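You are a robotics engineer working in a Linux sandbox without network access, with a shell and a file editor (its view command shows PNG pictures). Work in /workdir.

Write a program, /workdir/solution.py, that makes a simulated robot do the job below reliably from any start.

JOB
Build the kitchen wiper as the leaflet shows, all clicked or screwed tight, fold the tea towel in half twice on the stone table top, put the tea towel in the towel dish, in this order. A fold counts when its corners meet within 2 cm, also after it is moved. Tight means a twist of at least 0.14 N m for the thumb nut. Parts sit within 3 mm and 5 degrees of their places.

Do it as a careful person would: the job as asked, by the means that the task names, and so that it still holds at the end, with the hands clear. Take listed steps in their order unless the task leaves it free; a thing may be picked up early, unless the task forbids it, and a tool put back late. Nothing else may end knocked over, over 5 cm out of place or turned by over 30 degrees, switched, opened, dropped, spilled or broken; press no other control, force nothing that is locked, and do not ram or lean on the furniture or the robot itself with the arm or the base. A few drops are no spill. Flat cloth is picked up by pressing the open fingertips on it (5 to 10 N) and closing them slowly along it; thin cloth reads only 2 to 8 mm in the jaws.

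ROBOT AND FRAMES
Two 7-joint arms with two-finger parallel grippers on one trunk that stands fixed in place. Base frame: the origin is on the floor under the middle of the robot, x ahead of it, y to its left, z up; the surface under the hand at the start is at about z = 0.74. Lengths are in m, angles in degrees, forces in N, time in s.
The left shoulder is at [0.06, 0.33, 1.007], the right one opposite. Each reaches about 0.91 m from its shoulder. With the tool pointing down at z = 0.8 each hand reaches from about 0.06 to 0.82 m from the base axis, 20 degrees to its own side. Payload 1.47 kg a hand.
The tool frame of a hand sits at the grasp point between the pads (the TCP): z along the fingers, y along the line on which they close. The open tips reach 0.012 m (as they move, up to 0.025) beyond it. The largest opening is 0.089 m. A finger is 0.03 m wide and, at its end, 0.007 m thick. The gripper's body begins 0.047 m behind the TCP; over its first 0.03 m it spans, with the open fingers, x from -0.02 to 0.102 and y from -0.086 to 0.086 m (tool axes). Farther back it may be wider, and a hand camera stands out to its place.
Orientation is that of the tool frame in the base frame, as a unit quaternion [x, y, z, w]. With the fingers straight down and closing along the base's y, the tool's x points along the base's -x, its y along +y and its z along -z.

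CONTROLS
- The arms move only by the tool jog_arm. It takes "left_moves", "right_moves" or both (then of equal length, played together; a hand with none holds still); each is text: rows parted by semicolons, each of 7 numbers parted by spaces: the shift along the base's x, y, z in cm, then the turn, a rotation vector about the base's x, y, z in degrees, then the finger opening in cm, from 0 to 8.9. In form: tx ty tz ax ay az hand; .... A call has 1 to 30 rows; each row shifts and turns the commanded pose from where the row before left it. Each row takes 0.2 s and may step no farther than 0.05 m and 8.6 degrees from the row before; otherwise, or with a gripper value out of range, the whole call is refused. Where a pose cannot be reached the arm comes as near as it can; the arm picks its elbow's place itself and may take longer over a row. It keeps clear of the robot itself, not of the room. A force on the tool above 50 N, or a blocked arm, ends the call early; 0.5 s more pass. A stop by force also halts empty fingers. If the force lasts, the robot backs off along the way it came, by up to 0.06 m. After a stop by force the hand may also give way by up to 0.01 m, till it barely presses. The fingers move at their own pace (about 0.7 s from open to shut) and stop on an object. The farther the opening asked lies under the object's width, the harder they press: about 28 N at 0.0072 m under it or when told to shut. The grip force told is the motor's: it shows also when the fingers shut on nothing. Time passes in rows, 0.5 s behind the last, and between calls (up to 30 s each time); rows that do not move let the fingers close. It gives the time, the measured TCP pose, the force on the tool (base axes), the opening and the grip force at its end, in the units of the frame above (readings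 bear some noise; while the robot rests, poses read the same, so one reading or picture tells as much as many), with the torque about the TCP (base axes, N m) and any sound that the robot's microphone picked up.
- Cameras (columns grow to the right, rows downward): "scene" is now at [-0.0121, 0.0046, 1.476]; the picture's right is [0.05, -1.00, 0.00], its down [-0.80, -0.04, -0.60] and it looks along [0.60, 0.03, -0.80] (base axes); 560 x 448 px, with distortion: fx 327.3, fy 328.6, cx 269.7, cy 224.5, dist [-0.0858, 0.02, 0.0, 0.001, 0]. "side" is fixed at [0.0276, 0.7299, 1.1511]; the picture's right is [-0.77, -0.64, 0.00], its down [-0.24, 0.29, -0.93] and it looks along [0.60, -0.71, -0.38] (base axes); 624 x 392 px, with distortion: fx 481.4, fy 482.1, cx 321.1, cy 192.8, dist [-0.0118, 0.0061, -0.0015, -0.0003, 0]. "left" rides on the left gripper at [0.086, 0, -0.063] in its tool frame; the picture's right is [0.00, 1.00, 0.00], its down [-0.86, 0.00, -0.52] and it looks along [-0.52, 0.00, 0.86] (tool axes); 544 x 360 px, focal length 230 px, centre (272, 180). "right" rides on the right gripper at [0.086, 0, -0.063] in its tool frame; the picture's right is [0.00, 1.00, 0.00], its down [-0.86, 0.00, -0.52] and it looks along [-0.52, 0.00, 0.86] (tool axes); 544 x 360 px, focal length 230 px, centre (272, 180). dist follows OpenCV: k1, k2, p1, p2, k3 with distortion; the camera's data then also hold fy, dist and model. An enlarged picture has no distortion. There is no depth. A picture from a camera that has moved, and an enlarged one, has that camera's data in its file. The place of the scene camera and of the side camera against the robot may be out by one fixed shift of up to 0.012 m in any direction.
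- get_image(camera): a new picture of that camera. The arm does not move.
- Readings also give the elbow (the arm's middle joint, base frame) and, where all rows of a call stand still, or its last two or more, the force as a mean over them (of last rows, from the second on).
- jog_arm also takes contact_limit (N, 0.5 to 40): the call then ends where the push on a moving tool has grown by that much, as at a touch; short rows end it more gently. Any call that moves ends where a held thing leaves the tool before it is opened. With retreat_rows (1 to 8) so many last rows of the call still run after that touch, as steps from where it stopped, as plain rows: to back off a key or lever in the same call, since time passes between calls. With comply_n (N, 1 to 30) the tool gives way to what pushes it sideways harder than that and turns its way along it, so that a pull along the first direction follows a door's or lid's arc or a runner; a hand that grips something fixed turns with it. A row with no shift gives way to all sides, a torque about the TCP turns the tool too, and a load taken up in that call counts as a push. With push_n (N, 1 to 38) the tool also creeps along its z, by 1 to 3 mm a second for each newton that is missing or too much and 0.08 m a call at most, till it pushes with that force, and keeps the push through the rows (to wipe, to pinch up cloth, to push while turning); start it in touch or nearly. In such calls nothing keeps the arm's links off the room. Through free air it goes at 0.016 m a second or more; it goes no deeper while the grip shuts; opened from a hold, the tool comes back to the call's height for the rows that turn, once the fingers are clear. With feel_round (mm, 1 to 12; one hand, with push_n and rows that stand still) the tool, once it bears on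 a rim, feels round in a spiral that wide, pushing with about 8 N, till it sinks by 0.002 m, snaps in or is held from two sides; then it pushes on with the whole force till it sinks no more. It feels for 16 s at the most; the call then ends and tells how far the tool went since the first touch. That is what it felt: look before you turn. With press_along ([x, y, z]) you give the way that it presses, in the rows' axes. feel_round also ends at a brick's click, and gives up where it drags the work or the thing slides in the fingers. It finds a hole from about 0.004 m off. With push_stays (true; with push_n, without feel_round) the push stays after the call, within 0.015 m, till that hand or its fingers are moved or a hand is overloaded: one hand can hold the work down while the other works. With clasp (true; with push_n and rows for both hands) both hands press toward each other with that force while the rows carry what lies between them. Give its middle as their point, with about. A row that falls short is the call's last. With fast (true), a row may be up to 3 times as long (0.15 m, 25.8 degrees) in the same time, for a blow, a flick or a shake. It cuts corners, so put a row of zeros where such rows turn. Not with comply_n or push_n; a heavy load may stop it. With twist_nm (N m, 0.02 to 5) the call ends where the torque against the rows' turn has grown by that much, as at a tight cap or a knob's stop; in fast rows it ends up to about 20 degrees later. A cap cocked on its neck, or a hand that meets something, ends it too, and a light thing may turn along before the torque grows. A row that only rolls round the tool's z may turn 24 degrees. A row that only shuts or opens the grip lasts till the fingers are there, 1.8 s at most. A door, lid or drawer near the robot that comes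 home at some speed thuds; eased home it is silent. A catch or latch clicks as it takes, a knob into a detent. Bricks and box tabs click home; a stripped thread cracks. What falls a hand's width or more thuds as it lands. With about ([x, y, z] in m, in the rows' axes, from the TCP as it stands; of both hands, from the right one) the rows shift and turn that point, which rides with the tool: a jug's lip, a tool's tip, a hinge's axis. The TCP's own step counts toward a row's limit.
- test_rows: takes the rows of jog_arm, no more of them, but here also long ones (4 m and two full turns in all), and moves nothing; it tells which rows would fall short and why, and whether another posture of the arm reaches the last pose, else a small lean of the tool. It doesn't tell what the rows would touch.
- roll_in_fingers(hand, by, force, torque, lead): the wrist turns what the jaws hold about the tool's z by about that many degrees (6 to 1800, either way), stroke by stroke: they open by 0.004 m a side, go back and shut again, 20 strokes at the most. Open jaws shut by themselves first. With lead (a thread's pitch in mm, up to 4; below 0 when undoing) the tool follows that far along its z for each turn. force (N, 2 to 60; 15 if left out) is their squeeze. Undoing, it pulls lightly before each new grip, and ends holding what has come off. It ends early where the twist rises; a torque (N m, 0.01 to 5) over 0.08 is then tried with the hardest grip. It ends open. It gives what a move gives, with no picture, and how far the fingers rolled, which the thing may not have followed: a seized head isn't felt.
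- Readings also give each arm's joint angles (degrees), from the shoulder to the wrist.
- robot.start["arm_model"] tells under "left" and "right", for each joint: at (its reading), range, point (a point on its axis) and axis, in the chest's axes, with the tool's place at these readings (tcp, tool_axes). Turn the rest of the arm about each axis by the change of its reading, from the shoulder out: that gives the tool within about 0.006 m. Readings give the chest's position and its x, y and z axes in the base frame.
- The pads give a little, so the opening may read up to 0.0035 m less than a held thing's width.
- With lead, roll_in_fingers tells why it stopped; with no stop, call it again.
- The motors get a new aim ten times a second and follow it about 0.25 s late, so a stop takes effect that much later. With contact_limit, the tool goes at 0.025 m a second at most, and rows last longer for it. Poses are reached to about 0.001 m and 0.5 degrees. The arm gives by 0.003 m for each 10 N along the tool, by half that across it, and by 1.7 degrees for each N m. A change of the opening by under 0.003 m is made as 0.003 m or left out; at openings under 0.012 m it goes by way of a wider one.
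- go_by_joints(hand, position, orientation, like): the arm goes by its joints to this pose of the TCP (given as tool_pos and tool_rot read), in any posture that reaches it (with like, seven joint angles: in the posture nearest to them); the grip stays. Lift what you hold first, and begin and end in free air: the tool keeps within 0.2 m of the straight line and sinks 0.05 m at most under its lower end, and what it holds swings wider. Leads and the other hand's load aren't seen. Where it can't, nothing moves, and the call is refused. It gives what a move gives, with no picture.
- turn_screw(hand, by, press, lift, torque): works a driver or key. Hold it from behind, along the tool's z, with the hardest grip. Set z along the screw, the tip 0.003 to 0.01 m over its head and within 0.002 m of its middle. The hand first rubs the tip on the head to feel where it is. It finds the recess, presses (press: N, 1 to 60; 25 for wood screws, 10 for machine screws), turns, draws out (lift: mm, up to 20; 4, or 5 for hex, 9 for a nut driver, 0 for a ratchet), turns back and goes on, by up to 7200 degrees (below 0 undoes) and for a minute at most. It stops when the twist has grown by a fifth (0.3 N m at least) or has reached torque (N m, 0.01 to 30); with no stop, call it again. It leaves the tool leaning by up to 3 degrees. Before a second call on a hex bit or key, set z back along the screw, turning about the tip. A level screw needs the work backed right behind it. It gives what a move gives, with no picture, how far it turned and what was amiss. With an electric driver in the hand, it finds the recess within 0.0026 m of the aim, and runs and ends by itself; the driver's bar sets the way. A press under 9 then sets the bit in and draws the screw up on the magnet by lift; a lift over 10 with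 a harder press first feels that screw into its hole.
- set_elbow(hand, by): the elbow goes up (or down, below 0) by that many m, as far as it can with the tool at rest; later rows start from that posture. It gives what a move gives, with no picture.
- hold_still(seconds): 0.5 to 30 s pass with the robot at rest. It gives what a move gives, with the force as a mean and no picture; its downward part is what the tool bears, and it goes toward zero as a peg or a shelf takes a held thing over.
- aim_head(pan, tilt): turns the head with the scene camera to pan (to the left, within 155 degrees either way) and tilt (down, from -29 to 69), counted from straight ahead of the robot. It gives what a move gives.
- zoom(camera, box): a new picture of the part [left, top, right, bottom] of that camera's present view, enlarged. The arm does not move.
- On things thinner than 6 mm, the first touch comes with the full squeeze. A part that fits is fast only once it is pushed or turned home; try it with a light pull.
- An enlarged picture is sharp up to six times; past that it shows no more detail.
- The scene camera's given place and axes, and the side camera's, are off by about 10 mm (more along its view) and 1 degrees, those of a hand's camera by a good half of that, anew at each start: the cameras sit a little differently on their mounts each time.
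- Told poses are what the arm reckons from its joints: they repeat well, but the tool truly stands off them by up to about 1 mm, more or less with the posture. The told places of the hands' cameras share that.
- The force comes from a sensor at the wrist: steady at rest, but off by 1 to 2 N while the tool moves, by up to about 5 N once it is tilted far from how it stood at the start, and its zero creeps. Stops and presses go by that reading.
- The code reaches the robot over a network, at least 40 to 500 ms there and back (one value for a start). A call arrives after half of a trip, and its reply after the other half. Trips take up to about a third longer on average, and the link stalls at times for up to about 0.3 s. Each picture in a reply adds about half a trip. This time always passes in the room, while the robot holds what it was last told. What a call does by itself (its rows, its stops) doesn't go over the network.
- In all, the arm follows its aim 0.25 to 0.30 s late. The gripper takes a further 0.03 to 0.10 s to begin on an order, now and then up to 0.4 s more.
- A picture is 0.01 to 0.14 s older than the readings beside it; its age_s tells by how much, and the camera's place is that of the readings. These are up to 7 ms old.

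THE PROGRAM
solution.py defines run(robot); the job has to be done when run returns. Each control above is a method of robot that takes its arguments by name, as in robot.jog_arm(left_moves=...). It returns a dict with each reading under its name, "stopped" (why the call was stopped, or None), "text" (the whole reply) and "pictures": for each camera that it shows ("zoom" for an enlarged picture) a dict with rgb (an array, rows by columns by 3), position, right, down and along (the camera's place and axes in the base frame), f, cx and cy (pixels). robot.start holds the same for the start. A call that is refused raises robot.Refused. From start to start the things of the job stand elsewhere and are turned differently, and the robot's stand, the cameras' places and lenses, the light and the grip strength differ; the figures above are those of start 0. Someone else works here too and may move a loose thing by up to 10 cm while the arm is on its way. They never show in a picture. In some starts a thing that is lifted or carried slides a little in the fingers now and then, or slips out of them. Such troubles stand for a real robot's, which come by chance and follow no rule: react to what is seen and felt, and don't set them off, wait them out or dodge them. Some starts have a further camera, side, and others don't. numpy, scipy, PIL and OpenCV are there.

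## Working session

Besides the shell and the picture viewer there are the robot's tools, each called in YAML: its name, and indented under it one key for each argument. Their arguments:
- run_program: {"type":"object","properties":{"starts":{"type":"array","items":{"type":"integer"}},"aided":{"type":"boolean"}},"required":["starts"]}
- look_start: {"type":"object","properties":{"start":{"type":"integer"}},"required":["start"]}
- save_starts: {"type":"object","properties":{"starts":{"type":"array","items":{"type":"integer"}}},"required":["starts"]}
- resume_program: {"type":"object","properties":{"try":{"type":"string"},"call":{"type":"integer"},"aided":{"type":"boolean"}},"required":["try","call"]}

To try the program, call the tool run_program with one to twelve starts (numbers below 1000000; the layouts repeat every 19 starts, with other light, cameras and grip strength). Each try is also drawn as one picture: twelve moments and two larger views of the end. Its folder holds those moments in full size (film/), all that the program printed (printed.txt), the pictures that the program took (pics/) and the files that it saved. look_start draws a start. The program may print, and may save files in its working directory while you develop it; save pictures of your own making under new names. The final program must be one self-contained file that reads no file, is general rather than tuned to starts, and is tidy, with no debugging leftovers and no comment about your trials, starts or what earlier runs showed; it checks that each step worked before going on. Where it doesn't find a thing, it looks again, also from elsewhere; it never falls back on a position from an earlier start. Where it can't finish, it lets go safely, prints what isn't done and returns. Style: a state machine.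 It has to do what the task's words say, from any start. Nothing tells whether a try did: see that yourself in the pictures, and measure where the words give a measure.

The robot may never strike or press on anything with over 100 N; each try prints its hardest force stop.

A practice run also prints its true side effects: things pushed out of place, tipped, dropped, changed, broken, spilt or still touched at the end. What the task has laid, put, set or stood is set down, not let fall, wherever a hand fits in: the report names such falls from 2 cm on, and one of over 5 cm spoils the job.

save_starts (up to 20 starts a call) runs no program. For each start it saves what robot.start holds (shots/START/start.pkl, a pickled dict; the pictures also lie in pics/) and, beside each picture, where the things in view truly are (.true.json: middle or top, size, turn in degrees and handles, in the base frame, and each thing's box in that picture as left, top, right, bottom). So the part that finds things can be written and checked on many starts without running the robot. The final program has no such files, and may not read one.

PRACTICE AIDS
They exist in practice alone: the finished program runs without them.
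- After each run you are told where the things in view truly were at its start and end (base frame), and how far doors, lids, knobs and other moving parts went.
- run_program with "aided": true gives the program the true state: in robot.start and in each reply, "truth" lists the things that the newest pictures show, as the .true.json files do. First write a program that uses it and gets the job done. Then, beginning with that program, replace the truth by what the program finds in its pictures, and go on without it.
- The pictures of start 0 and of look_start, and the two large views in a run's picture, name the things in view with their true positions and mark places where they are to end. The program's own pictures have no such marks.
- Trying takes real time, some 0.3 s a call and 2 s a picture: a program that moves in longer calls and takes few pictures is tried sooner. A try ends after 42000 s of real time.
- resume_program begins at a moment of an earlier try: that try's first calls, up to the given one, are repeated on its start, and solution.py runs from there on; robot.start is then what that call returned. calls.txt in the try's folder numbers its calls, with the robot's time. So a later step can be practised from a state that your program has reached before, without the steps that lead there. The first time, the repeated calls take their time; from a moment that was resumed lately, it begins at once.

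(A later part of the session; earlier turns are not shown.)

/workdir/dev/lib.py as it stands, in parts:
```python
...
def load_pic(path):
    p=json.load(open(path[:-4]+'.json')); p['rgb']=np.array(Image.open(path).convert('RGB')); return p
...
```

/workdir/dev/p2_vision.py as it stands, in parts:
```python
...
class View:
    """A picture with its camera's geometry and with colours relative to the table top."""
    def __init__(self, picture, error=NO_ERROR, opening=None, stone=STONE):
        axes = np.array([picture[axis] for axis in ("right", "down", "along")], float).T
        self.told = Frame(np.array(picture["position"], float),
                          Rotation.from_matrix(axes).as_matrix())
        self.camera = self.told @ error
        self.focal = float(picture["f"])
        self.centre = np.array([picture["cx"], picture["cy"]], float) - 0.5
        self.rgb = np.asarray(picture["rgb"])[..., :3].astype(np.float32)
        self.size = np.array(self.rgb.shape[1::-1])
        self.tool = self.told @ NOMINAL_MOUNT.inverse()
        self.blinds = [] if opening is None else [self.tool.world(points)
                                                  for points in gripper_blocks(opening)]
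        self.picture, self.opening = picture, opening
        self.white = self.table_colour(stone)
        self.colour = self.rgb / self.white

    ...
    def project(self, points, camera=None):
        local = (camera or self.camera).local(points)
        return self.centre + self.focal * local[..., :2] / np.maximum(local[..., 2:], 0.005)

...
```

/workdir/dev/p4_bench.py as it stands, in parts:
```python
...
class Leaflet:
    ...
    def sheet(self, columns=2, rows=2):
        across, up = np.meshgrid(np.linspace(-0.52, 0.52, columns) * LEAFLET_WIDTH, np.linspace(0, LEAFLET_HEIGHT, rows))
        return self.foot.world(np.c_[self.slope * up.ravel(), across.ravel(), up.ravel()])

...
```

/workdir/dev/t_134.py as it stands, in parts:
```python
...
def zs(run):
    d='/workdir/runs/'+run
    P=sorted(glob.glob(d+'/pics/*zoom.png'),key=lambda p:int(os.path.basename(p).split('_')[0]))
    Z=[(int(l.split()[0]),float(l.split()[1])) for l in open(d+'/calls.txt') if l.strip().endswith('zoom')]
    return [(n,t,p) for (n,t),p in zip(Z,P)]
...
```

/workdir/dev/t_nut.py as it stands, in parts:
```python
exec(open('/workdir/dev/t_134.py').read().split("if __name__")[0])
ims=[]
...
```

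run_program:
  starts: [143,144,145,146,147,148,149,150,151,152,153,154]

```text
start 143: the program ran to its end; ended at 1301 s after 779 calls; force stops 0; side effects: none; picture: runs/078_start143/film.png
truly, at the start (base frame, m): wiper head middle [0.513, 0.099, 0.757], turned -86.0 degrees; rubber strip middle [0.376, 0.106, 0.746], turned -89.0 degrees; clamp bar middle [0.668, 0.029, 0.744], turned -108.0 degrees; wiper handle middle [0.509, 0.285, 0.754], turned -90.0 degrees; black button middle [0.52, 0.471, 0.745], turned 99.0 degrees; black button middle [0.583, 0.459, 0.745], turned 0.0 degrees; black button middle [0.445, 0.032, 0.745], turned -175.0 degrees; black button middle [0.51, 0.407, 0.745], turned 103.0 degrees; thumb nut middle [0.668, 0.264, 0.746], turned -76.0 degrees; thumb nut middle [0.651, 0.314, 0.746], turned -127.0 degrees; grip pad middle [0.582, 0.124, 0.745], turned 150.0 degrees; grip pad middle [0.571, 0.046, 0.745], turned -111.0 degrees; hanging eyelet middle [0.599, 0.179, 0.749], turned 153.0 degrees; tea towel middle [0.607, -0.177, 0.757], its own corners [[0.568, -0.083, 0.741], [0.537, -0.146, 0.744], [0.67, -0.309, 0.741], [0.725, -0.161, 0.741]], 33% lying open; stone table top top [0.69, -0.05, 0.74], turned -90.0 degrees; towel dish top [0.664, -0.504, 0.744], turned -104.0 degrees
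truly, at the end (base frame, m): wiper head middle [0.566, 0.386, 0.757], turned 179.0 degrees; rubber strip middle [0.565, 0.381, 0.753], turned -1.0 degrees; clamp bar middle [0.566, 0.385, 0.755], turned 179.0 degrees; wiper handle middle [0.567, 0.48, 0.755], turned 0.0 degrees; black button middle [0.674, 0.383, 0.765], turned -22.0 degrees; black button middle [0.458, 0.388, 0.765], turned -142.0 degrees; black button middle [0.498, 0.387, 0.765], turned 94.0 degrees; black button middle [0.634, 0.384, 0.765], turned -17.0 degrees; thumb nut middle [0.542, 0.386, 0.77], turned -100.0 degrees; thumb nut middle [0.59, 0.385, 0.77], turned -159.0 degrees; grip pad middle [0.567, 0.488, 0.769], turned 151.0 degrees; grip pad middle [0.567, 0.524, 0.769], turned -99.0 degrees; hanging eyelet middle [0.567, 0.572, 0.756], turned 143.0 degrees; tea towel middle [0.665, -0.501, 0.748], its own corners [[0.588, -0.431, 0.749], [0.584, -0.436, 0.749], [0.586, -0.431, 0.747], [0.59, -0.433, 0.745]], 27% lying open; stone table top top [0.69, -0.05, 0.74], turned -90.0 degrees; towel dish top [0.664, -0.504, 0.744], turned -104.0 degrees
The wiper is built, and the folded tea towel lies in its dish.

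start 144: the program ran to its end; ended at 1513 s after 827 calls; force stops 0; side effects: none; picture: runs/078_start144/film.png
truly, at the start (base frame, m): wiper head middle [0.376, 0.017, 0.757], turned -92.0 degrees; rubber strip middle [0.296, 0.163, 0.746], turned -101.0 degrees; clamp bar middle [0.604, 0.166, 0.744], turned -65.0 degrees; wiper handle middle [0.409, 0.383, 0.754], turned -101.0 degrees; black button middle [0.472, 0.532, 0.745], turned -167.0 degrees; black button middle [0.414, 0.467, 0.745], turned -115.0 degrees; black button middle [0.511, 0.061, 0.745], turned -73.0 degrees; black button middle [0.492, 0.16, 0.745], turned -23.0 degrees; thumb nut middle [0.636, 0.345, 0.746], turned -17.0 degrees; thumb nut middle [0.599, 0.395, 0.746], turned 157.0 degrees; grip pad middle [0.46, -0.01, 0.745], turned -85.0 degrees; grip pad middle [0.466, 0.115, 0.745], turned -112.0 degrees; hanging eyelet middle [0.39, 0.168, 0.749], turned 163.0 degrees; tea towel middle [0.507, -0.131, 0.755], its own corners [[0.47, -0.039, 0.741], [0.431, -0.129, 0.744], [0.569, -0.274, 0.741], [0.628, -0.093, 0.741]], 38% lying open; stone table top top [0.59, 0.0, 0.74], turned -90.0 degrees; towel dish top [0.476, -0.46, 0.744], turned -110.0 degrees
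truly, at the end (base frame, m): wiper head middle [0.358, 0.534, 0.757], turned 44.0 degrees; rubber strip middle [0.355, 0.537, 0.753], turned -136.0 degrees; clamp bar middle [0.358, 0.534, 0.755], turned 44.0 degrees; wiper handle middle [0.425, 0.468, 0.755], turned -135.0 degrees; black button middle [0.28, 0.459, 0.765], turned -82.0 degrees; black button middle [0.435, 0.61, 0.765], turned -50.0 degrees; black button middle [0.407, 0.582, 0.765], turned 52.0 degrees; black button middle [0.309, 0.487, 0.765], turned 101.0 degrees; thumb nut middle [0.375, 0.551, 0.77], turned 23.0 degrees; thumb nut middle [0.341, 0.518, 0.77], turned -180.0 degrees; grip pad middle [0.456, 0.437, 0.769], turned -40.0 degrees; grip pad middle [0.43, 0.462, 0.769], turned -68.0 degrees; hanging eyelet middle [0.49, 0.403, 0.756], turned -152.0 degrees; tea towel middle [0.476, -0.454, 0.748], its own corners [[0.406, -0.376, 0.749], [0.408, -0.378, 0.747], [0.405, -0.377, 0.751], [0.401, -0.383, 0.749]], 27% lying open; stone table top top [0.59, 0.0, 0.74], turned -90.0 degrees; towel dish top [0.476, -0.46, 0.744], turned -110.0 degrees
Setback in TAKE_PART: the grip pad is no longer where it was.
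The wiper is built, and the folded tea towel lies in its dish.

start 145: the program ran to its end; ended at 1565 s after 847 calls; force stops 0; side effects: none; picture: runs/078_start145/film.png
truly, at the start (base frame, m): wiper head middle [0.472, -0.028, 0.757], turned -91.0 degrees; rubber strip middle [0.385, -0.005, 0.746], turned -87.0 degrees; clamp bar middle [0.578, 0.091, 0.744], turned -97.0 degrees; wiper handle middle [0.505, 0.287, 0.754], turned -87.0 degrees; black button middle [0.535, 0.357, 0.745], turned 157.0 degrees; black button middle [0.457, 0.438, 0.745], turned 96.0 degrees; black button middle [0.365, 0.194, 0.745], turned -179.0 degrees; black button middle [0.441, 0.4, 0.745], turned 10.0 degrees; thumb nut middle [0.765, 0.315, 0.746], turned -172.0 degrees; thumb nut middle [0.54, 0.397, 0.746], turned -106.0 degrees; grip pad middle [0.667, 0.0, 0.745], turned 113.0 degrees; grip pad middle [0.731, 0.224, 0.745], turned -150.0 degrees; hanging eyelet middle [0.665, 0.274, 0.749], turned 126.0 degrees; tea towel middle [0.583, -0.149, 0.756], its own corners [[0.557, -0.076, 0.741], [0.534, -0.114, 0.769], [0.641, -0.301, 0.741], [0.683, -0.105, 0.741]], 37% lying open; stone table top top [0.69, -0.05, 0.74], turned -90.0 degrees; towel dish top [0.555, -0.493, 0.744], turned -86.0 degrees
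truly, at the end (base frame, m): wiper head middle [0.476, 0.385, 0.757], turned -1.0 degrees; rubber strip middle [0.475, 0.381, 0.753], turned -1.0 degrees; clamp bar middle [0.475, 0.385, 0.755], turned -1.0 degrees; wiper handle middle [0.476, 0.479, 0.755], turned 0.0 degrees; black button middle [0.544, 0.384, 0.765], turned -164.0 degrees; black button middle [0.584, 0.383, 0.765], turned 114.0 degrees; black button middle [0.408, 0.387, 0.765], turned -103.0 degrees; black button middle [0.368, 0.387, 0.765], turned 58.0 degrees; thumb nut middle [0.5, 0.385, 0.77], turned -110.0 degrees; thumb nut middle [0.452, 0.386, 0.77], turned -62.0 degrees; grip pad middle [0.476, 0.487, 0.769], turned -167.0 degrees; grip pad middle [0.476, 0.523, 0.769], turned -90.0 degrees; hanging eyelet middle [0.476, 0.571, 0.756], turned -173.0 degrees; tea towel middle [0.544, -0.491, 0.748], its own corners [[0.457, -0.432, 0.746], [0.461, -0.429, 0.745], [0.466, -0.445, 0.767], [0.458, -0.44, 0.757]], 26% lying open; stone table top top [0.69, -0.05, 0.74], turned -90.0 degrees; towel dish top [0.555, -0.493, 0.744], turned -86.0 degrees
The wiper is built, and the folded tea towel lies in its dish.

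start 146: the program ran to its end; ended at 2093 s after 1262 calls; force stops 0; side effects: none; picture: runs/078_start146/film.png
truly, at the start (base frame, m): wiper head middle [0.536, 0.095, 0.757], turned -95.0 degrees; rubber strip middle [0.454, 0.058, 0.746], turned -91.0 degrees; clamp bar middle [0.7, 0.147, 0.744], turned -168.0 degrees; wiper handle middle [0.557, 0.32, 0.754], turned -83.0 degrees; black button middle [0.418, 0.393, 0.745], turned 112.0 degrees; black button middle [0.73, 0.373, 0.745], turned -111.0 degrees; black button middle [0.416, 0.357, 0.745], turned -175.0 degrees; black button middle [0.621, 0.501, 0.745], turned 100.0 degrees; thumb nut middle [0.573, 0.426, 0.746], turned 149.0 degrees; thumb nut middle [0.737, 0.291, 0.746], turned 125.0 degrees; grip pad middle [0.412, 0.311, 0.745], turned 80.0 degrees; grip pad middle [0.816, 0.255, 0.745], turned 139.0 degrees; hanging eyelet middle [0.638, 0.042, 0.749], turned -109.0 degrees; tea towel middle [0.63, -0.157, 0.754], its own corners [[0.586, -0.056, 0.741], [0.545, -0.115, 0.741], [0.702, -0.298, 0.741], [0.687, -0.162, 0.767]], 40% lying open; stone table top top [0.74, -0.05, 0.74], turned -90.0 degrees; towel dish top [0.592, -0.456, 0.744], turned -92.0 degrees
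truly, at the end (base frame, m): wiper head middle [0.691, 0.385, 0.757], turned 180.0 degrees; rubber strip middle [0.69, 0.381, 0.753], turned 0.0 degrees; clamp bar middle [0.69, 0.385, 0.755], turned 0.0 degrees; wiper handle middle [0.691, 0.479, 0.755], turned 1.0 degrees; black button middle [0.759, 0.385, 0.765], turned 2.0 degrees; black button middle [0.583, 0.385, 0.765], turned 129.0 degrees; black button middle [0.623, 0.385, 0.765], turned -16.0 degrees; black button middle [0.799, 0.385, 0.765], turned -10.0 degrees; thumb nut middle [0.715, 0.385, 0.77], turned 111.0 degrees; thumb nut middle [0.667, 0.385, 0.77], turned 117.0 degrees; grip pad middle [0.691, 0.487, 0.769], turned 51.0 degrees; grip pad middle [0.69, 0.523, 0.769], turned 121.0 degrees; hanging eyelet middle [0.69, 0.571, 0.756], turned -91.0 degrees; tea towel middle [0.587, -0.456, 0.748], its own corners [[0.505, -0.395, 0.745], [0.5, -0.398, 0.747], [0.501, -0.399, 0.749], [0.5, -0.405, 0.75]], 26% lying open; stone table top top [0.74, -0.05, 0.74], turned -90.0 degrees; towel dish top [0.592, -0.456, 0.744], turned -92.0 degrees
Setback in SPREAD_TOWEL: the fingers met something on their way to the towel.
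The wiper is built, and the folded tea towel lies in its dish.

start 147: the program ran to its end; ended at 2019 s after 1123 calls; force stops 0; side effects: none; picture: runs/078_start147/film.png
truly, at the start (base frame, m): wiper head middle [0.782, 0.277, 0.757], turned -88.0 degrees; rubber strip middle [0.465, 0.025, 0.746], turned 105.0 degrees; clamp bar middle [0.723, 0.192, 0.744], turned -90.0 degrees; wiper handle middle [0.591, 0.414, 0.754], turned -81.0 degrees; black button middle [0.625, 0.271, 0.745], turned 41.0 degrees; black button middle [0.422, 0.289, 0.745], turned 121.0 degrees; black button middle [0.679, 0.501, 0.745], turned -62.0 degrees; black button middle [0.666, 0.099, 0.745], turned -141.0 degrees; thumb nut middle [0.569, 0.546, 0.746], turned 12.0 degrees; thumb nut middle [0.63, 0.199, 0.746], turned -63.0 degrees; grip pad middle [0.525, 0.201, 0.745], turned -157.0 degrees; grip pad middle [0.575, 0.278, 0.745], turned -162.0 degrees; hanging eyelet middle [0.51, 0.271, 0.749], turned -108.0 degrees; tea towel middle [0.645, -0.085, 0.755], its own corners [[0.597, 0.016, 0.741], [0.565, -0.055, 0.741], [0.709, -0.236, 0.741], [0.766, -0.057, 0.741]], 41% lying open; stone table top top [0.74, 0.05, 0.74], turned -90.0 degrees; towel dish top [0.616, -0.408, 0.744], turned -95.0 degrees
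truly, at the end (base frame, m): wiper head middle [0.588, 0.506, 0.757], turned -76.0 degrees; rubber strip middle [0.585, 0.504, 0.753], turned -76.0 degrees; clamp bar middle [0.588, 0.506, 0.755], turned -76.0 degrees; wiper handle middle [0.678, 0.53, 0.755], turned -75.0 degrees; black button middle [0.605, 0.44, 0.765], turned 66.0 degrees; black button middle [0.572, 0.572, 0.765], turned -134.0 degrees; black button middle [0.562, 0.61, 0.765], turned -37.0 degrees; black button middle [0.615, 0.401, 0.765], turned -107.0 degrees; thumb nut middle [0.582, 0.529, 0.77], turned 15.0 degrees; thumb nut middle [0.594, 0.483, 0.77], turned -43.0 degrees; grip pad middle [0.721, 0.542, 0.769], turned -132.0 degrees; grip pad middle [0.686, 0.533, 0.769], turned -147.0 degrees; hanging eyelet middle [0.768, 0.554, 0.756], turned -84.0 degrees; tea towel middle [0.613, -0.406, 0.748], its own corners [[0.532, -0.341, 0.753], [0.531, -0.34, 0.751], [0.535, -0.341, 0.746], [0.537, -0.339, 0.745]], 27% lying open; stone table top top [0.74, 0.05, 0.74], turned -90.0 degrees; towel dish top [0.616, -0.408, 0.744], turned -95.0 degrees
The wiper is built, and the folded tea towel lies in its dish.

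start 148: the program ran to its end; ended at 1202 s after 754 calls; force stops 0; side effects: none; picture: runs/078_start148/film.png
truly, at the start (base frame, m): wiper head middle [0.697, 0.095, 0.757], turned 99.0 degrees; rubber strip middle [0.371, 0.091, 0.746], turned -99.0 degrees; clamp bar middle [0.576, 0.107, 0.744], turned -86.0 degrees; wiper handle middle [0.459, 0.368, 0.754], turned -81.0 degrees; black button middle [0.315, 0.318, 0.745], turned -3.0 degrees; black button middle [0.357, 0.273, 0.745], turned 80.0 degrees; black button middle [0.686, 0.329, 0.745], turned -122.0 degrees; black button middle [0.451, 0.449, 0.745], turned -37.0 degrees; thumb nut middle [0.721, 0.253, 0.746], turned 43.0 degrees; thumb nut middle [0.611, 0.485, 0.746], turned 117.0 degrees; grip pad middle [0.506, 0.207, 0.745], turned 86.0 degrees; grip pad middle [0.467, 0.0, 0.745], turned 9.0 degrees; hanging eyelet middle [0.608, 0.271, 0.749], turned -113.0 degrees; tea towel middle [0.555, -0.108, 0.754], its own corners [[0.509, -0.024, 0.741], [0.474, -0.07, 0.741], [0.613, -0.257, 0.741], [0.673, -0.074, 0.741]], 40% lying open; stone table top top [0.64, 0.0, 0.74], turned -90.0 degrees; towel dish top [0.515, -0.453, 0.744], turned -107.0 degrees
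truly, at the end (base frame, m): wiper head middle [0.501, 0.492, 0.757], turned 118.0 degrees; rubber strip middle [0.498, 0.49, 0.753], turned -62.0 degrees; clamp bar middle [0.501, 0.491, 0.755], turned -61.0 degrees; wiper handle middle [0.582, 0.539, 0.755], turned -60.0 degrees; black button middle [0.533, 0.432, 0.765], turned -3.0 degrees; black button middle [0.469, 0.551, 0.765], turned 109.0 degrees; black button middle [0.45, 0.587, 0.765], turned -94.0 degrees; black button middle [0.552, 0.396, 0.765], turned -58.0 degrees; thumb nut middle [0.49, 0.513, 0.77], turned 0.0 degrees; thumb nut middle [0.512, 0.47, 0.77], turned 102.0 degrees; grip pad middle [0.589, 0.543, 0.769], turned 97.0 degrees; grip pad middle [0.62, 0.561, 0.769], turned 68.0 degrees; hanging eyelet middle [0.662, 0.585, 0.756], turned -89.0 degrees; tea towel middle [0.513, -0.45, 0.748], its own corners [[0.443, -0.376, 0.75], [0.436, -0.382, 0.749], [0.439, -0.378, 0.746], [0.443, -0.378, 0.745]], 27% lying open; stone table top top [0.64, 0.0, 0.74], turned -90.0 degrees; towel dish top [0.515, -0.453, 0.744], turned -107.0 degrees
Setback in TAKE_PART: the grip pad is no longer where it was.
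The wiper is built, and the folded tea towel lies in its dish.

start 149: the program ran to its end; ended at 1405 s after 774 calls; force stops 0; side effects: none; picture: runs/078_start149/film.png
truly, at the start (base frame, m): wiper head middle [0.45, 0.135, 0.757], turned -90.0 degrees; rubber strip middle [0.38, 0.081, 0.746], turned -83.0 degrees; clamp bar middle [0.63, 0.113, 0.744], turned -94.0 degrees; wiper handle middle [0.503, 0.353, 0.754], turned -90.0 degrees; black button middle [0.355, 0.54, 0.745], turned -107.0 degrees; black button middle [0.357, 0.403, 0.745], turned 57.0 degrees; black button middle [0.556, 0.456, 0.745], turned 22.0 degrees; black button middle [0.388, 0.476, 0.745], turned 69.0 degrees; thumb nut middle [0.349, 0.28, 0.746], turned 142.0 degrees; thumb nut middle [0.514, 0.075, 0.746], turned 85.0 degrees; grip pad middle [0.621, -0.039, 0.745], turned 74.0 degrees; grip pad middle [0.562, 0.107, 0.745], turned 92.0 degrees; hanging eyelet middle [0.559, 0.222, 0.749], turned 80.0 degrees; tea towel middle [0.545, -0.135, 0.755], its own corners [[0.497, -0.034, 0.741], [0.465, -0.105, 0.741], [0.609, -0.286, 0.741], [0.666, -0.107, 0.741]], 41% lying open; stone table top top [0.64, 0.0, 0.74], turned -90.0 degrees; towel dish top [0.495, -0.45, 0.744], turned -111.0 degrees
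truly, at the end (base frame, m): wiper head middle [0.502, 0.477, 0.757], turned -45.0 degrees; rubber strip middle [0.499, 0.475, 0.753], turned -45.0 degrees; clamp bar middle [0.501, 0.477, 0.755], turned -45.0 degrees; wiper handle middle [0.568, 0.543, 0.755], turned -45.0 degrees; black button middle [0.578, 0.4, 0.765], turned -119.0 degrees; black button middle [0.454, 0.526, 0.765], turned 73.0 degrees; black button middle [0.55, 0.429, 0.765], turned 16.0 degrees; black button middle [0.426, 0.554, 0.765], turned 84.0 degrees; thumb nut middle [0.519, 0.46, 0.77], turned 163.0 degrees; thumb nut middle [0.485, 0.494, 0.77], turned 146.0 degrees; grip pad middle [0.599, 0.574, 0.769], turned 125.0 degrees; grip pad middle [0.573, 0.549, 0.769], turned 137.0 degrees; hanging eyelet middle [0.633, 0.608, 0.756], turned -169.0 degrees; tea towel middle [0.492, -0.446, 0.748], its own corners [[0.422, -0.368, 0.747], [0.425, -0.37, 0.745], [0.423, -0.367, 0.753], [0.42, -0.37, 0.748]], 27% lying open; stone table top top [0.64, 0.0, 0.74], turned -90.0 degrees; towel dish top [0.495, -0.45, 0.744], turned -111.0 degrees
The wiper is built, and the folded tea towel lies in its dish.

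start 150: the program ran to its end; ended at 1775 s after 1145 calls; force stops 0; side effects: none; picture: runs/078_start150/film.png
truly, at the start (base frame, m): wiper head middle [0.533, 0.084, 0.757], turned -95.0 degrees; rubber strip middle [0.441, 0.094, 0.746], turned -89.0 degrees; clamp bar middle [0.703, 0.062, 0.744], turned -114.0 degrees; wiper handle middle [0.553, 0.305, 0.754], turned -82.0 degrees; black button middle [0.712, 0.372, 0.745], turned -157.0 degrees; black button middle [0.762, 0.218, 0.745], turned 35.0 degrees; black button middle [0.821, 0.209, 0.745], turned 80.0 degrees; black button middle [0.826, 0.156, 0.745], turned 148.0 degrees; thumb nut middle [0.822, 0.274, 0.746], turned -89.0 degrees; thumb nut middle [0.413, 0.293, 0.746], turned 79.0 degrees; grip pad middle [0.398, 0.244, 0.745], turned -171.0 degrees; grip pad middle [0.864, -0.004, 0.745], turned 90.0 degrees; hanging eyelet middle [0.718, 0.208, 0.749], turned -105.0 degrees; tea towel middle [0.623, -0.177, 0.756], its own corners [[0.587, -0.095, 0.741], [0.547, -0.157, 0.755], [0.71, -0.285, 0.741], [0.751, -0.141, 0.741]], 36% lying open; stone table top top [0.74, -0.05, 0.74], turned -90.0 degrees; towel dish top [0.659, -0.486, 0.744], turned -77.0 degrees
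truly, at the end (base frame, m): wiper head middle [0.691, 0.387, 0.757], turned 180.0 degrees; rubber strip middle [0.691, 0.383, 0.753], turned 0.0 degrees; clamp bar middle [0.691, 0.387, 0.755], turned 180.0 degrees; wiper handle middle [0.691, 0.481, 0.755], turned 0.0 degrees; black button middle [0.759, 0.386, 0.765], turned 94.0 degrees; black button middle [0.623, 0.387, 0.765], turned -75.0 degrees; black button middle [0.799, 0.386, 0.765], turned -11.0 degrees; black button middle [0.583, 0.387, 0.765], turned 37.0 degrees; thumb nut middle [0.715, 0.387, 0.77], turned -116.0 degrees; thumb nut middle [0.667, 0.387, 0.77], turned 54.0 degrees; grip pad middle [0.691, 0.489, 0.769], turned 169.0 degrees; grip pad middle [0.69, 0.525, 0.769], turned 81.0 degrees; hanging eyelet middle [0.69, 0.573, 0.756], turned -121.0 degrees; tea towel middle [0.659, -0.488, 0.748], its own corners [[0.566, -0.441, 0.752], [0.568, -0.44, 0.75], [0.567, -0.437, 0.747], [0.572, -0.437, 0.745]], 27% lying open; stone table top top [0.74, -0.05, 0.74], turned -90.0 degrees; towel dish top [0.659, -0.486, 0.744], turned -77.0 degrees
The wiper is built, and the folded tea towel lies in its dish.

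start 151: the program ran to its end; ended at 1590 s after 841 calls; force stops 0; side effects: none; picture: runs/078_start151/film.png
truly, at the start (base frame, m): wiper head middle [0.462, 0.137, 0.757], turned -94.0 degrees; rubber strip middle [0.362, 0.084, 0.746], turned -98.0 degrees; clamp bar middle [0.626, 0.127, 0.744], turned -95.0 degrees; wiper handle middle [0.365, 0.358, 0.754], turned 83.0 degrees; black button middle [0.534, 0.505, 0.745], turned -64.0 degrees; black button middle [0.322, 0.524, 0.745], turned -104.0 degrees; black button middle [0.703, 0.374, 0.745], turned -15.0 degrees; black button middle [0.705, 0.239, 0.745], turned -72.0 degrees; thumb nut middle [0.45, 0.553, 0.746], turned -97.0 degrees; thumb nut middle [0.445, 0.444, 0.746], turned 38.0 degrees; grip pad middle [0.376, 0.277, 0.745], turned -169.0 degrees; grip pad middle [0.69, 0.176, 0.745], turned -177.0 degrees; hanging eyelet middle [0.7, 0.306, 0.749], turned -42.0 degrees; tea towel middle [0.559, -0.119, 0.754], its own corners [[0.511, -0.022, 0.741], [0.471, -0.084, 0.741], [0.634, -0.244, 0.742], [0.639, -0.157, 0.769]], 41% lying open; stone table top top [0.64, 0.0, 0.74], turned -90.0 degrees; towel dish top [0.569, -0.433, 0.744], turned -93.0 degrees
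truly, at the end (base frame, m): wiper head middle [0.517, 0.476, 0.757], turned -45.0 degrees; rubber strip middle [0.515, 0.473, 0.753], turned -45.0 degrees; clamp bar middle [0.518, 0.476, 0.755], turned -45.0 degrees; wiper handle middle [0.584, 0.542, 0.755], turned -45.0 degrees; black button middle [0.441, 0.552, 0.765], turned -37.0 degrees; black button middle [0.594, 0.4, 0.765], turned -129.0 degrees; black button middle [0.566, 0.428, 0.765], turned -40.0 degrees; black button middle [0.469, 0.524, 0.765], turned 42.0 degrees; thumb nut middle [0.534, 0.459, 0.77], turned -118.0 degrees; thumb nut middle [0.5, 0.493, 0.77], turned 58.0 degrees; grip pad middle [0.615, 0.573, 0.769], turned -143.0 degrees; grip pad middle [0.589, 0.548, 0.769], turned -135.0 degrees; hanging eyelet middle [0.649, 0.607, 0.756], turned -62.0 degrees; tea towel middle [0.566, -0.432, 0.748], its own corners [[0.485, -0.368, 0.746], [0.486, -0.368, 0.745], [0.481, -0.374, 0.749], [0.481, -0.374, 0.747]], 27% lying open; stone table top top [0.64, 0.0, 0.74], turned -90.0 degrees; towel dish top [0.569, -0.433, 0.744], turned -93.0 degrees
Setback in FIT_PART: the grip pad does not sit well in the fingers.
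The wiper is built, and the folded tea towel lies in its dish.

start 152: the program ran to its end; ended at 1307 s after 767 calls; force stops 0; side effects: none; picture: runs/078_start152/film.png
truly, at the start (base frame, m): wiper head middle [0.528, 0.066, 0.757], turned -94.0 degrees; rubber strip middle [0.434, 0.007, 0.746], turned -94.0 degrees; clamp bar middle [0.619, 0.106, 0.744], turned -87.0 degrees; wiper handle middle [0.509, 0.285, 0.754], turned -90.0 degrees; black button middle [0.369, 0.381, 0.745], turned -173.0 degrees; black button middle [0.664, 0.275, 0.745], turned 106.0 degrees; black button middle [0.707, 0.175, 0.745], turned 51.0 degrees; black button middle [0.523, 0.363, 0.745], turned 169.0 degrees; thumb nut middle [0.752, 0.057, 0.746], turned -149.0 degrees; thumb nut middle [0.64, 0.366, 0.746], turned -103.0 degrees; grip pad middle [0.424, 0.201, 0.745], turned 94.0 degrees; grip pad middle [0.356, 0.295, 0.745], turned 170.0 degrees; hanging eyelet middle [0.541, 0.407, 0.749], turned 43.0 degrees; tea towel middle [0.564, -0.167, 0.753], its own corners [[0.527, -0.095, 0.741], [0.486, -0.145, 0.741], [0.627, -0.311, 0.741], [0.654, -0.108, 0.741]], 36% lying open; stone table top top [0.69, -0.05, 0.74], turned -90.0 degrees; towel dish top [0.526, -0.503, 0.744], turned -99.0 degrees
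truly, at the end (base frame, m): wiper head middle [0.474, 0.385, 0.757], turned 0.0 degrees; rubber strip middle [0.473, 0.381, 0.753], turned 0.0 degrees; clamp bar middle [0.474, 0.386, 0.755], turned 0.0 degrees; wiper handle middle [0.474, 0.479, 0.755], turned 0.0 degrees; black button middle [0.582, 0.385, 0.765], turned -153.0 degrees; black button middle [0.542, 0.385, 0.765], turned 149.0 degrees; black button middle [0.406, 0.386, 0.765], turned 111.0 degrees; black button middle [0.366, 0.386, 0.765], turned -142.0 degrees; thumb nut middle [0.498, 0.385, 0.77], turned -119.0 degrees; thumb nut middle [0.45, 0.386, 0.77], turned -90.0 degrees; grip pad middle [0.474, 0.487, 0.769], turned 154.0 degrees; grip pad middle [0.474, 0.523, 0.769], turned -128.0 degrees; hanging eyelet middle [0.474, 0.571, 0.756], turned 89.0 degrees; tea towel middle [0.521, -0.5, 0.748], its own corners [[0.44, -0.433, 0.747], [0.445, -0.433, 0.745], [0.445, -0.432, 0.753], [0.436, -0.438, 0.748]], 27% lying open; stone table top top [0.69, -0.05, 0.74], turned -90.0 degrees; towel dish top [0.526, -0.503, 0.744], turned -99.0 degrees
Setback in FIT_PART: the thumb nut slipped out of the fingers.
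Setback in FOLD_CROSSWISE: the fingers did not catch both layers of the towel evenly.
The wiper is built, and the folded tea towel lies in its dish.

start 153: the program ran to its end; ended at 1443 s after 876 calls; force stops 0; side effects: none; picture: runs/078_start153/film.png
truly, at the start (base frame, m): wiper head middle [0.579, 0.058, 0.757], turned -89.0 degrees; rubber strip middle [0.491, 0.081, 0.746], turned -91.0 degrees; clamp bar middle [0.764, 0.085, 0.744], turned 93.0 degrees; wiper handle middle [0.609, 0.285, 0.754], turned -90.0 degrees; black button middle [0.568, 0.351, 0.745], turned 80.0 degrees; black button middle [0.687, 0.19, 0.745], turned -49.0 degrees; black button middle [0.67, 0.437, 0.745], turned 49.0 degrees; black button middle [0.529, 0.427, 0.745], turned -136.0 degrees; thumb nut middle [0.712, -0.081, 0.746], turned -93.0 degrees; thumb nut middle [0.577, 0.416, 0.746], turned -127.0 degrees; grip pad middle [0.761, 0.407, 0.745], turned -36.0 degrees; grip pad middle [0.67, 0.031, 0.745], turned -132.0 degrees; hanging eyelet middle [0.652, 0.11, 0.749], turned -34.0 degrees; tea towel middle [0.695, -0.185, 0.755], its own corners [[0.647, -0.084, 0.741], [0.615, -0.155, 0.741], [0.759, -0.336, 0.741], [0.816, -0.157, 0.741]], 41% lying open; stone table top top [0.79, -0.05, 0.74], turned -90.0 degrees; towel dish top [0.683, -0.497, 0.744], turned -88.0 degrees
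truly, at the end (base frame, m): wiper head middle [0.594, 0.565, 0.757], turned -1.0 degrees; rubber strip middle [0.594, 0.569, 0.753], turned 179.0 degrees; clamp bar middle [0.594, 0.565, 0.755], turned 179.0 degrees; wiper handle middle [0.593, 0.471, 0.755], turned 180.0 degrees; black button middle [0.526, 0.567, 0.765], turned 148.0 degrees; black button middle [0.662, 0.564, 0.765], turned 21.0 degrees; black button middle [0.486, 0.568, 0.765], turned 108.0 degrees; black button middle [0.702, 0.563, 0.765], turned -98.0 degrees; thumb nut middle [0.57, 0.566, 0.77], turned -79.0 degrees; thumb nut middle [0.618, 0.565, 0.77], turned -146.0 degrees; grip pad middle [0.593, 0.427, 0.769], turned -156.0 degrees; grip pad middle [0.593, 0.463, 0.769], turned 147.0 degrees; hanging eyelet middle [0.592, 0.379, 0.756], turned -61.0 degrees; tea towel middle [0.677, -0.498, 0.748], its own corners [[0.587, -0.445, 0.751], [0.586, -0.447, 0.751], [0.588, -0.443, 0.746], [0.593, -0.444, 0.745]], 26% lying open; stone table top top [0.79, -0.05, 0.74], turned -90.0 degrees; towel dish top [0.683, -0.497, 0.744], turned -88.0 degrees
Setback in SPREAD_TOWEL: the left hand did not pinch up the towel.
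The wiper is built, and the folded tea towel lies in its dish.

start 154: the program ran to its end; ended at 1090 s after 705 calls; force stops 0; side effects: none; picture: runs/078_start154/film.png
truly, at the start (base frame, m): wiper head middle [0.484, 0.056, 0.757], turned 83.0 degrees; rubber strip middle [0.411, 0.1, 0.746], turned -90.0 degrees; clamp bar middle [0.644, 0.097, 0.744], turned 95.0 degrees; wiper handle middle [0.502, 0.311, 0.754], turned -68.0 degrees; black button middle [0.343, 0.094, 0.745], turned 74.0 degrees; black button middle [0.417, 0.409, 0.745], turned -90.0 degrees; black button middle [0.667, 0.332, 0.745], turned 48.0 degrees; black button middle [0.608, 0.424, 0.745], turned 166.0 degrees; thumb nut middle [0.6, 0.47, 0.746], turned -180.0 degrees; thumb nut middle [0.352, 0.207, 0.746], turned -111.0 degrees; grip pad middle [0.655, 0.256, 0.745], turned -149.0 degrees; grip pad middle [0.577, 0.009, 0.745], turned 168.0 degrees; hanging eyelet middle [0.563, 0.517, 0.749], turned -21.0 degrees; tea towel middle [0.595, -0.185, 0.755], its own corners [[0.547, -0.084, 0.741], [0.515, -0.155, 0.741], [0.659, -0.336, 0.741], [0.716, -0.157, 0.741]], 41% lying open; stone table top top [0.69, -0.05, 0.74], turned -90.0 degrees; towel dish top [0.607, -0.492, 0.744], turned -104.0 degrees
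truly, at the end (base frame, m): wiper head middle [0.475, 0.384, 0.757], turned 179.0 degrees; rubber strip middle [0.475, 0.379, 0.753], turned 0.0 degrees; clamp bar middle [0.475, 0.383, 0.755], turned 180.0 degrees; wiper handle middle [0.476, 0.478, 0.755], turned 0.0 degrees; black button middle [0.407, 0.384, 0.765], turned -176.0 degrees; black button middle [0.367, 0.385, 0.765], turned -20.0 degrees; black button middle [0.543, 0.383, 0.765], turned 107.0 degrees; black button middle [0.583, 0.382, 0.765], turned -145.0 degrees; thumb nut middle [0.499, 0.383, 0.77], turned -153.0 degrees; thumb nut middle [0.451, 0.384, 0.77], turned -25.0 degrees; grip pad middle [0.476, 0.522, 0.769], turned -80.0 degrees; grip pad middle [0.476, 0.486, 0.769], turned -93.0 degrees; hanging eyelet middle [0.476, 0.57, 0.756], turned 25.0 degrees; tea towel middle [0.603, -0.489, 0.748], its own corners [[0.527, -0.421, 0.75], [0.522, -0.423, 0.75], [0.528, -0.42, 0.747], [0.531, -0.42, 0.745]], 27% lying open; stone table top top [0.69, -0.05, 0.74], turned -90.0 degrees; towel dish top [0.607, -0.492, 0.744], turned -104.0 degrees
The wiper is built, and the folded tea towel lies in its dish.
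```

```bash
cd /workdir/dev; cmp ../solution.py old14/solution.py && echo same; cat t_134.py; tail -70 ../runs/078_start145/calls.txt | cut -c1-90 | grep -E "zoom|image"
```

```text
same
exec(open('/workdir/dev/lib.py').read())
def zs(run):
    d='/workdir/runs/'+run
    P=sorted(glob.glob(d+'/pics/*zoom.png'),key=lambda p:int(os.path.basename(p).split('_')[0]))
    Z=[(int(l.split()[0]),float(l.split()[1])) for l in open(d+'/calls.txt') if l.strip().endswith('zoom')]
    return [(n,t,p) for (n,t),p in zip(Z,P)]
if __name__=='__main__':
    Z=zs(sys.argv[1]); a,b=map(float,sys.argv[2:4]); ims=[]; last=-9
    for n,t,p in Z:
        if a<=t<=b and t-last>1:
            im=cv2.resize(np.array(Image.open(p).convert('RGB')),(204,135)); cv2.putText(im,'%d %.0f'%(n,t),(4,14),0,0.45,(255,255,0),1); ims.append(im)
        last=t
    print(len(ims)); sheet(ims,9)
778 1435.0 s zoom
780 1439.7 s zoom
802 1495.7 s zoom
803 1496.2 s zoom
804 1496.6 s zoom
806 1499.2 s zoom
807 1499.8 s zoom
808 1500.2 s zoom
810 1503.6 s zoom
811 1504.0 s zoom
812 1504.5 s zoom
814 1507.1 s zoom
815 1507.6 s zoom
816 1508.0 s zoom
818 1511.4 s zoom
833 1551.7 s zoom
834 1552.2 s zoom
835 1552.8 s zoom
837 1555.5 s zoom
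838 1556.0 s zoom
839 1556.5 s zoom
841 1559.5 s zoom
842 1560.0 s zoom
843 1560.5 s zoom
845 1563.4 s zoom
846 1563.9 s zoom
847 1564.4 s zoom
```

View /workdir/runs/078_start145/film.png

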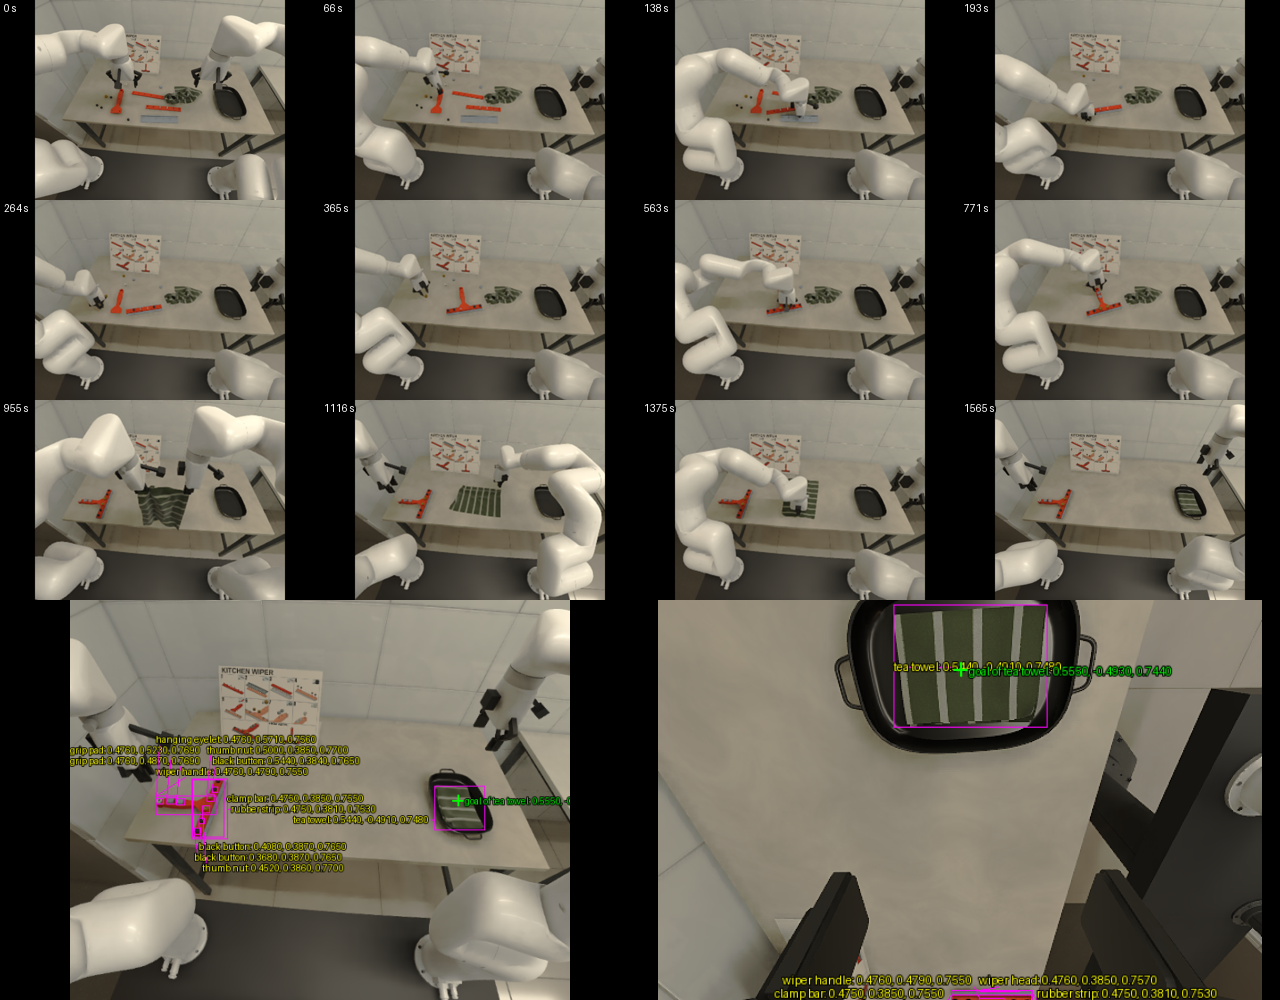

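```bash
cd /workdir/dev; cat > t_145.py <<'EOF'
exec(open('/workdir/dev/t_134.py').read().split("if __name__")[0])
ims=[]
for run,c in (('078_start145',[[0.457,-0.432,0.746],[0.461,-0.429,0.745],[0.466,-0.445,0.767],[0.458,-0.44,0.757]]),
              ('075_start169',[[0.562,-0.445,0.748],[0.568,-0.451,0.761],[0.568,-0.435,0.748],[0.564,-0.442,0.748]]),
              ('078_start146',[[0.505,-0.395,0.745],[0.5,-0.398,0.747],[0.501,-0.399,0.749],[0.5,-0.405,0.75]])):
    c=np.array(c); k=0; lastpos=None
    for n,t,p in zs(run)[-6:]:
        pic=load_pic(p); v=View(pic); u=v.project(c.mean(axis=0))
        if not (50<u[0]<v.size[0]-50 and 40<u[1]<v.size[1]-40) or pic['position']==lastpos: continue
        lastpos=pic['position']
        im=cv2.getRectSubPix(pic['rgb'],(100,80),tuple(map(float,u))); im=cv2.resize(np.clip(im*1.8,0,255).astype(np.uint8),None,fx=4,fy=4,interpolation=cv2.INTER_CUBIC)
        cv2.putText(im,run[-3:]+' %d'%n,(4,14),0,0.5,(255,255,0),1); ims.append(im)
sheet(ims,4)
EOF
python3 t_145.py
```

```text
(no output)
```

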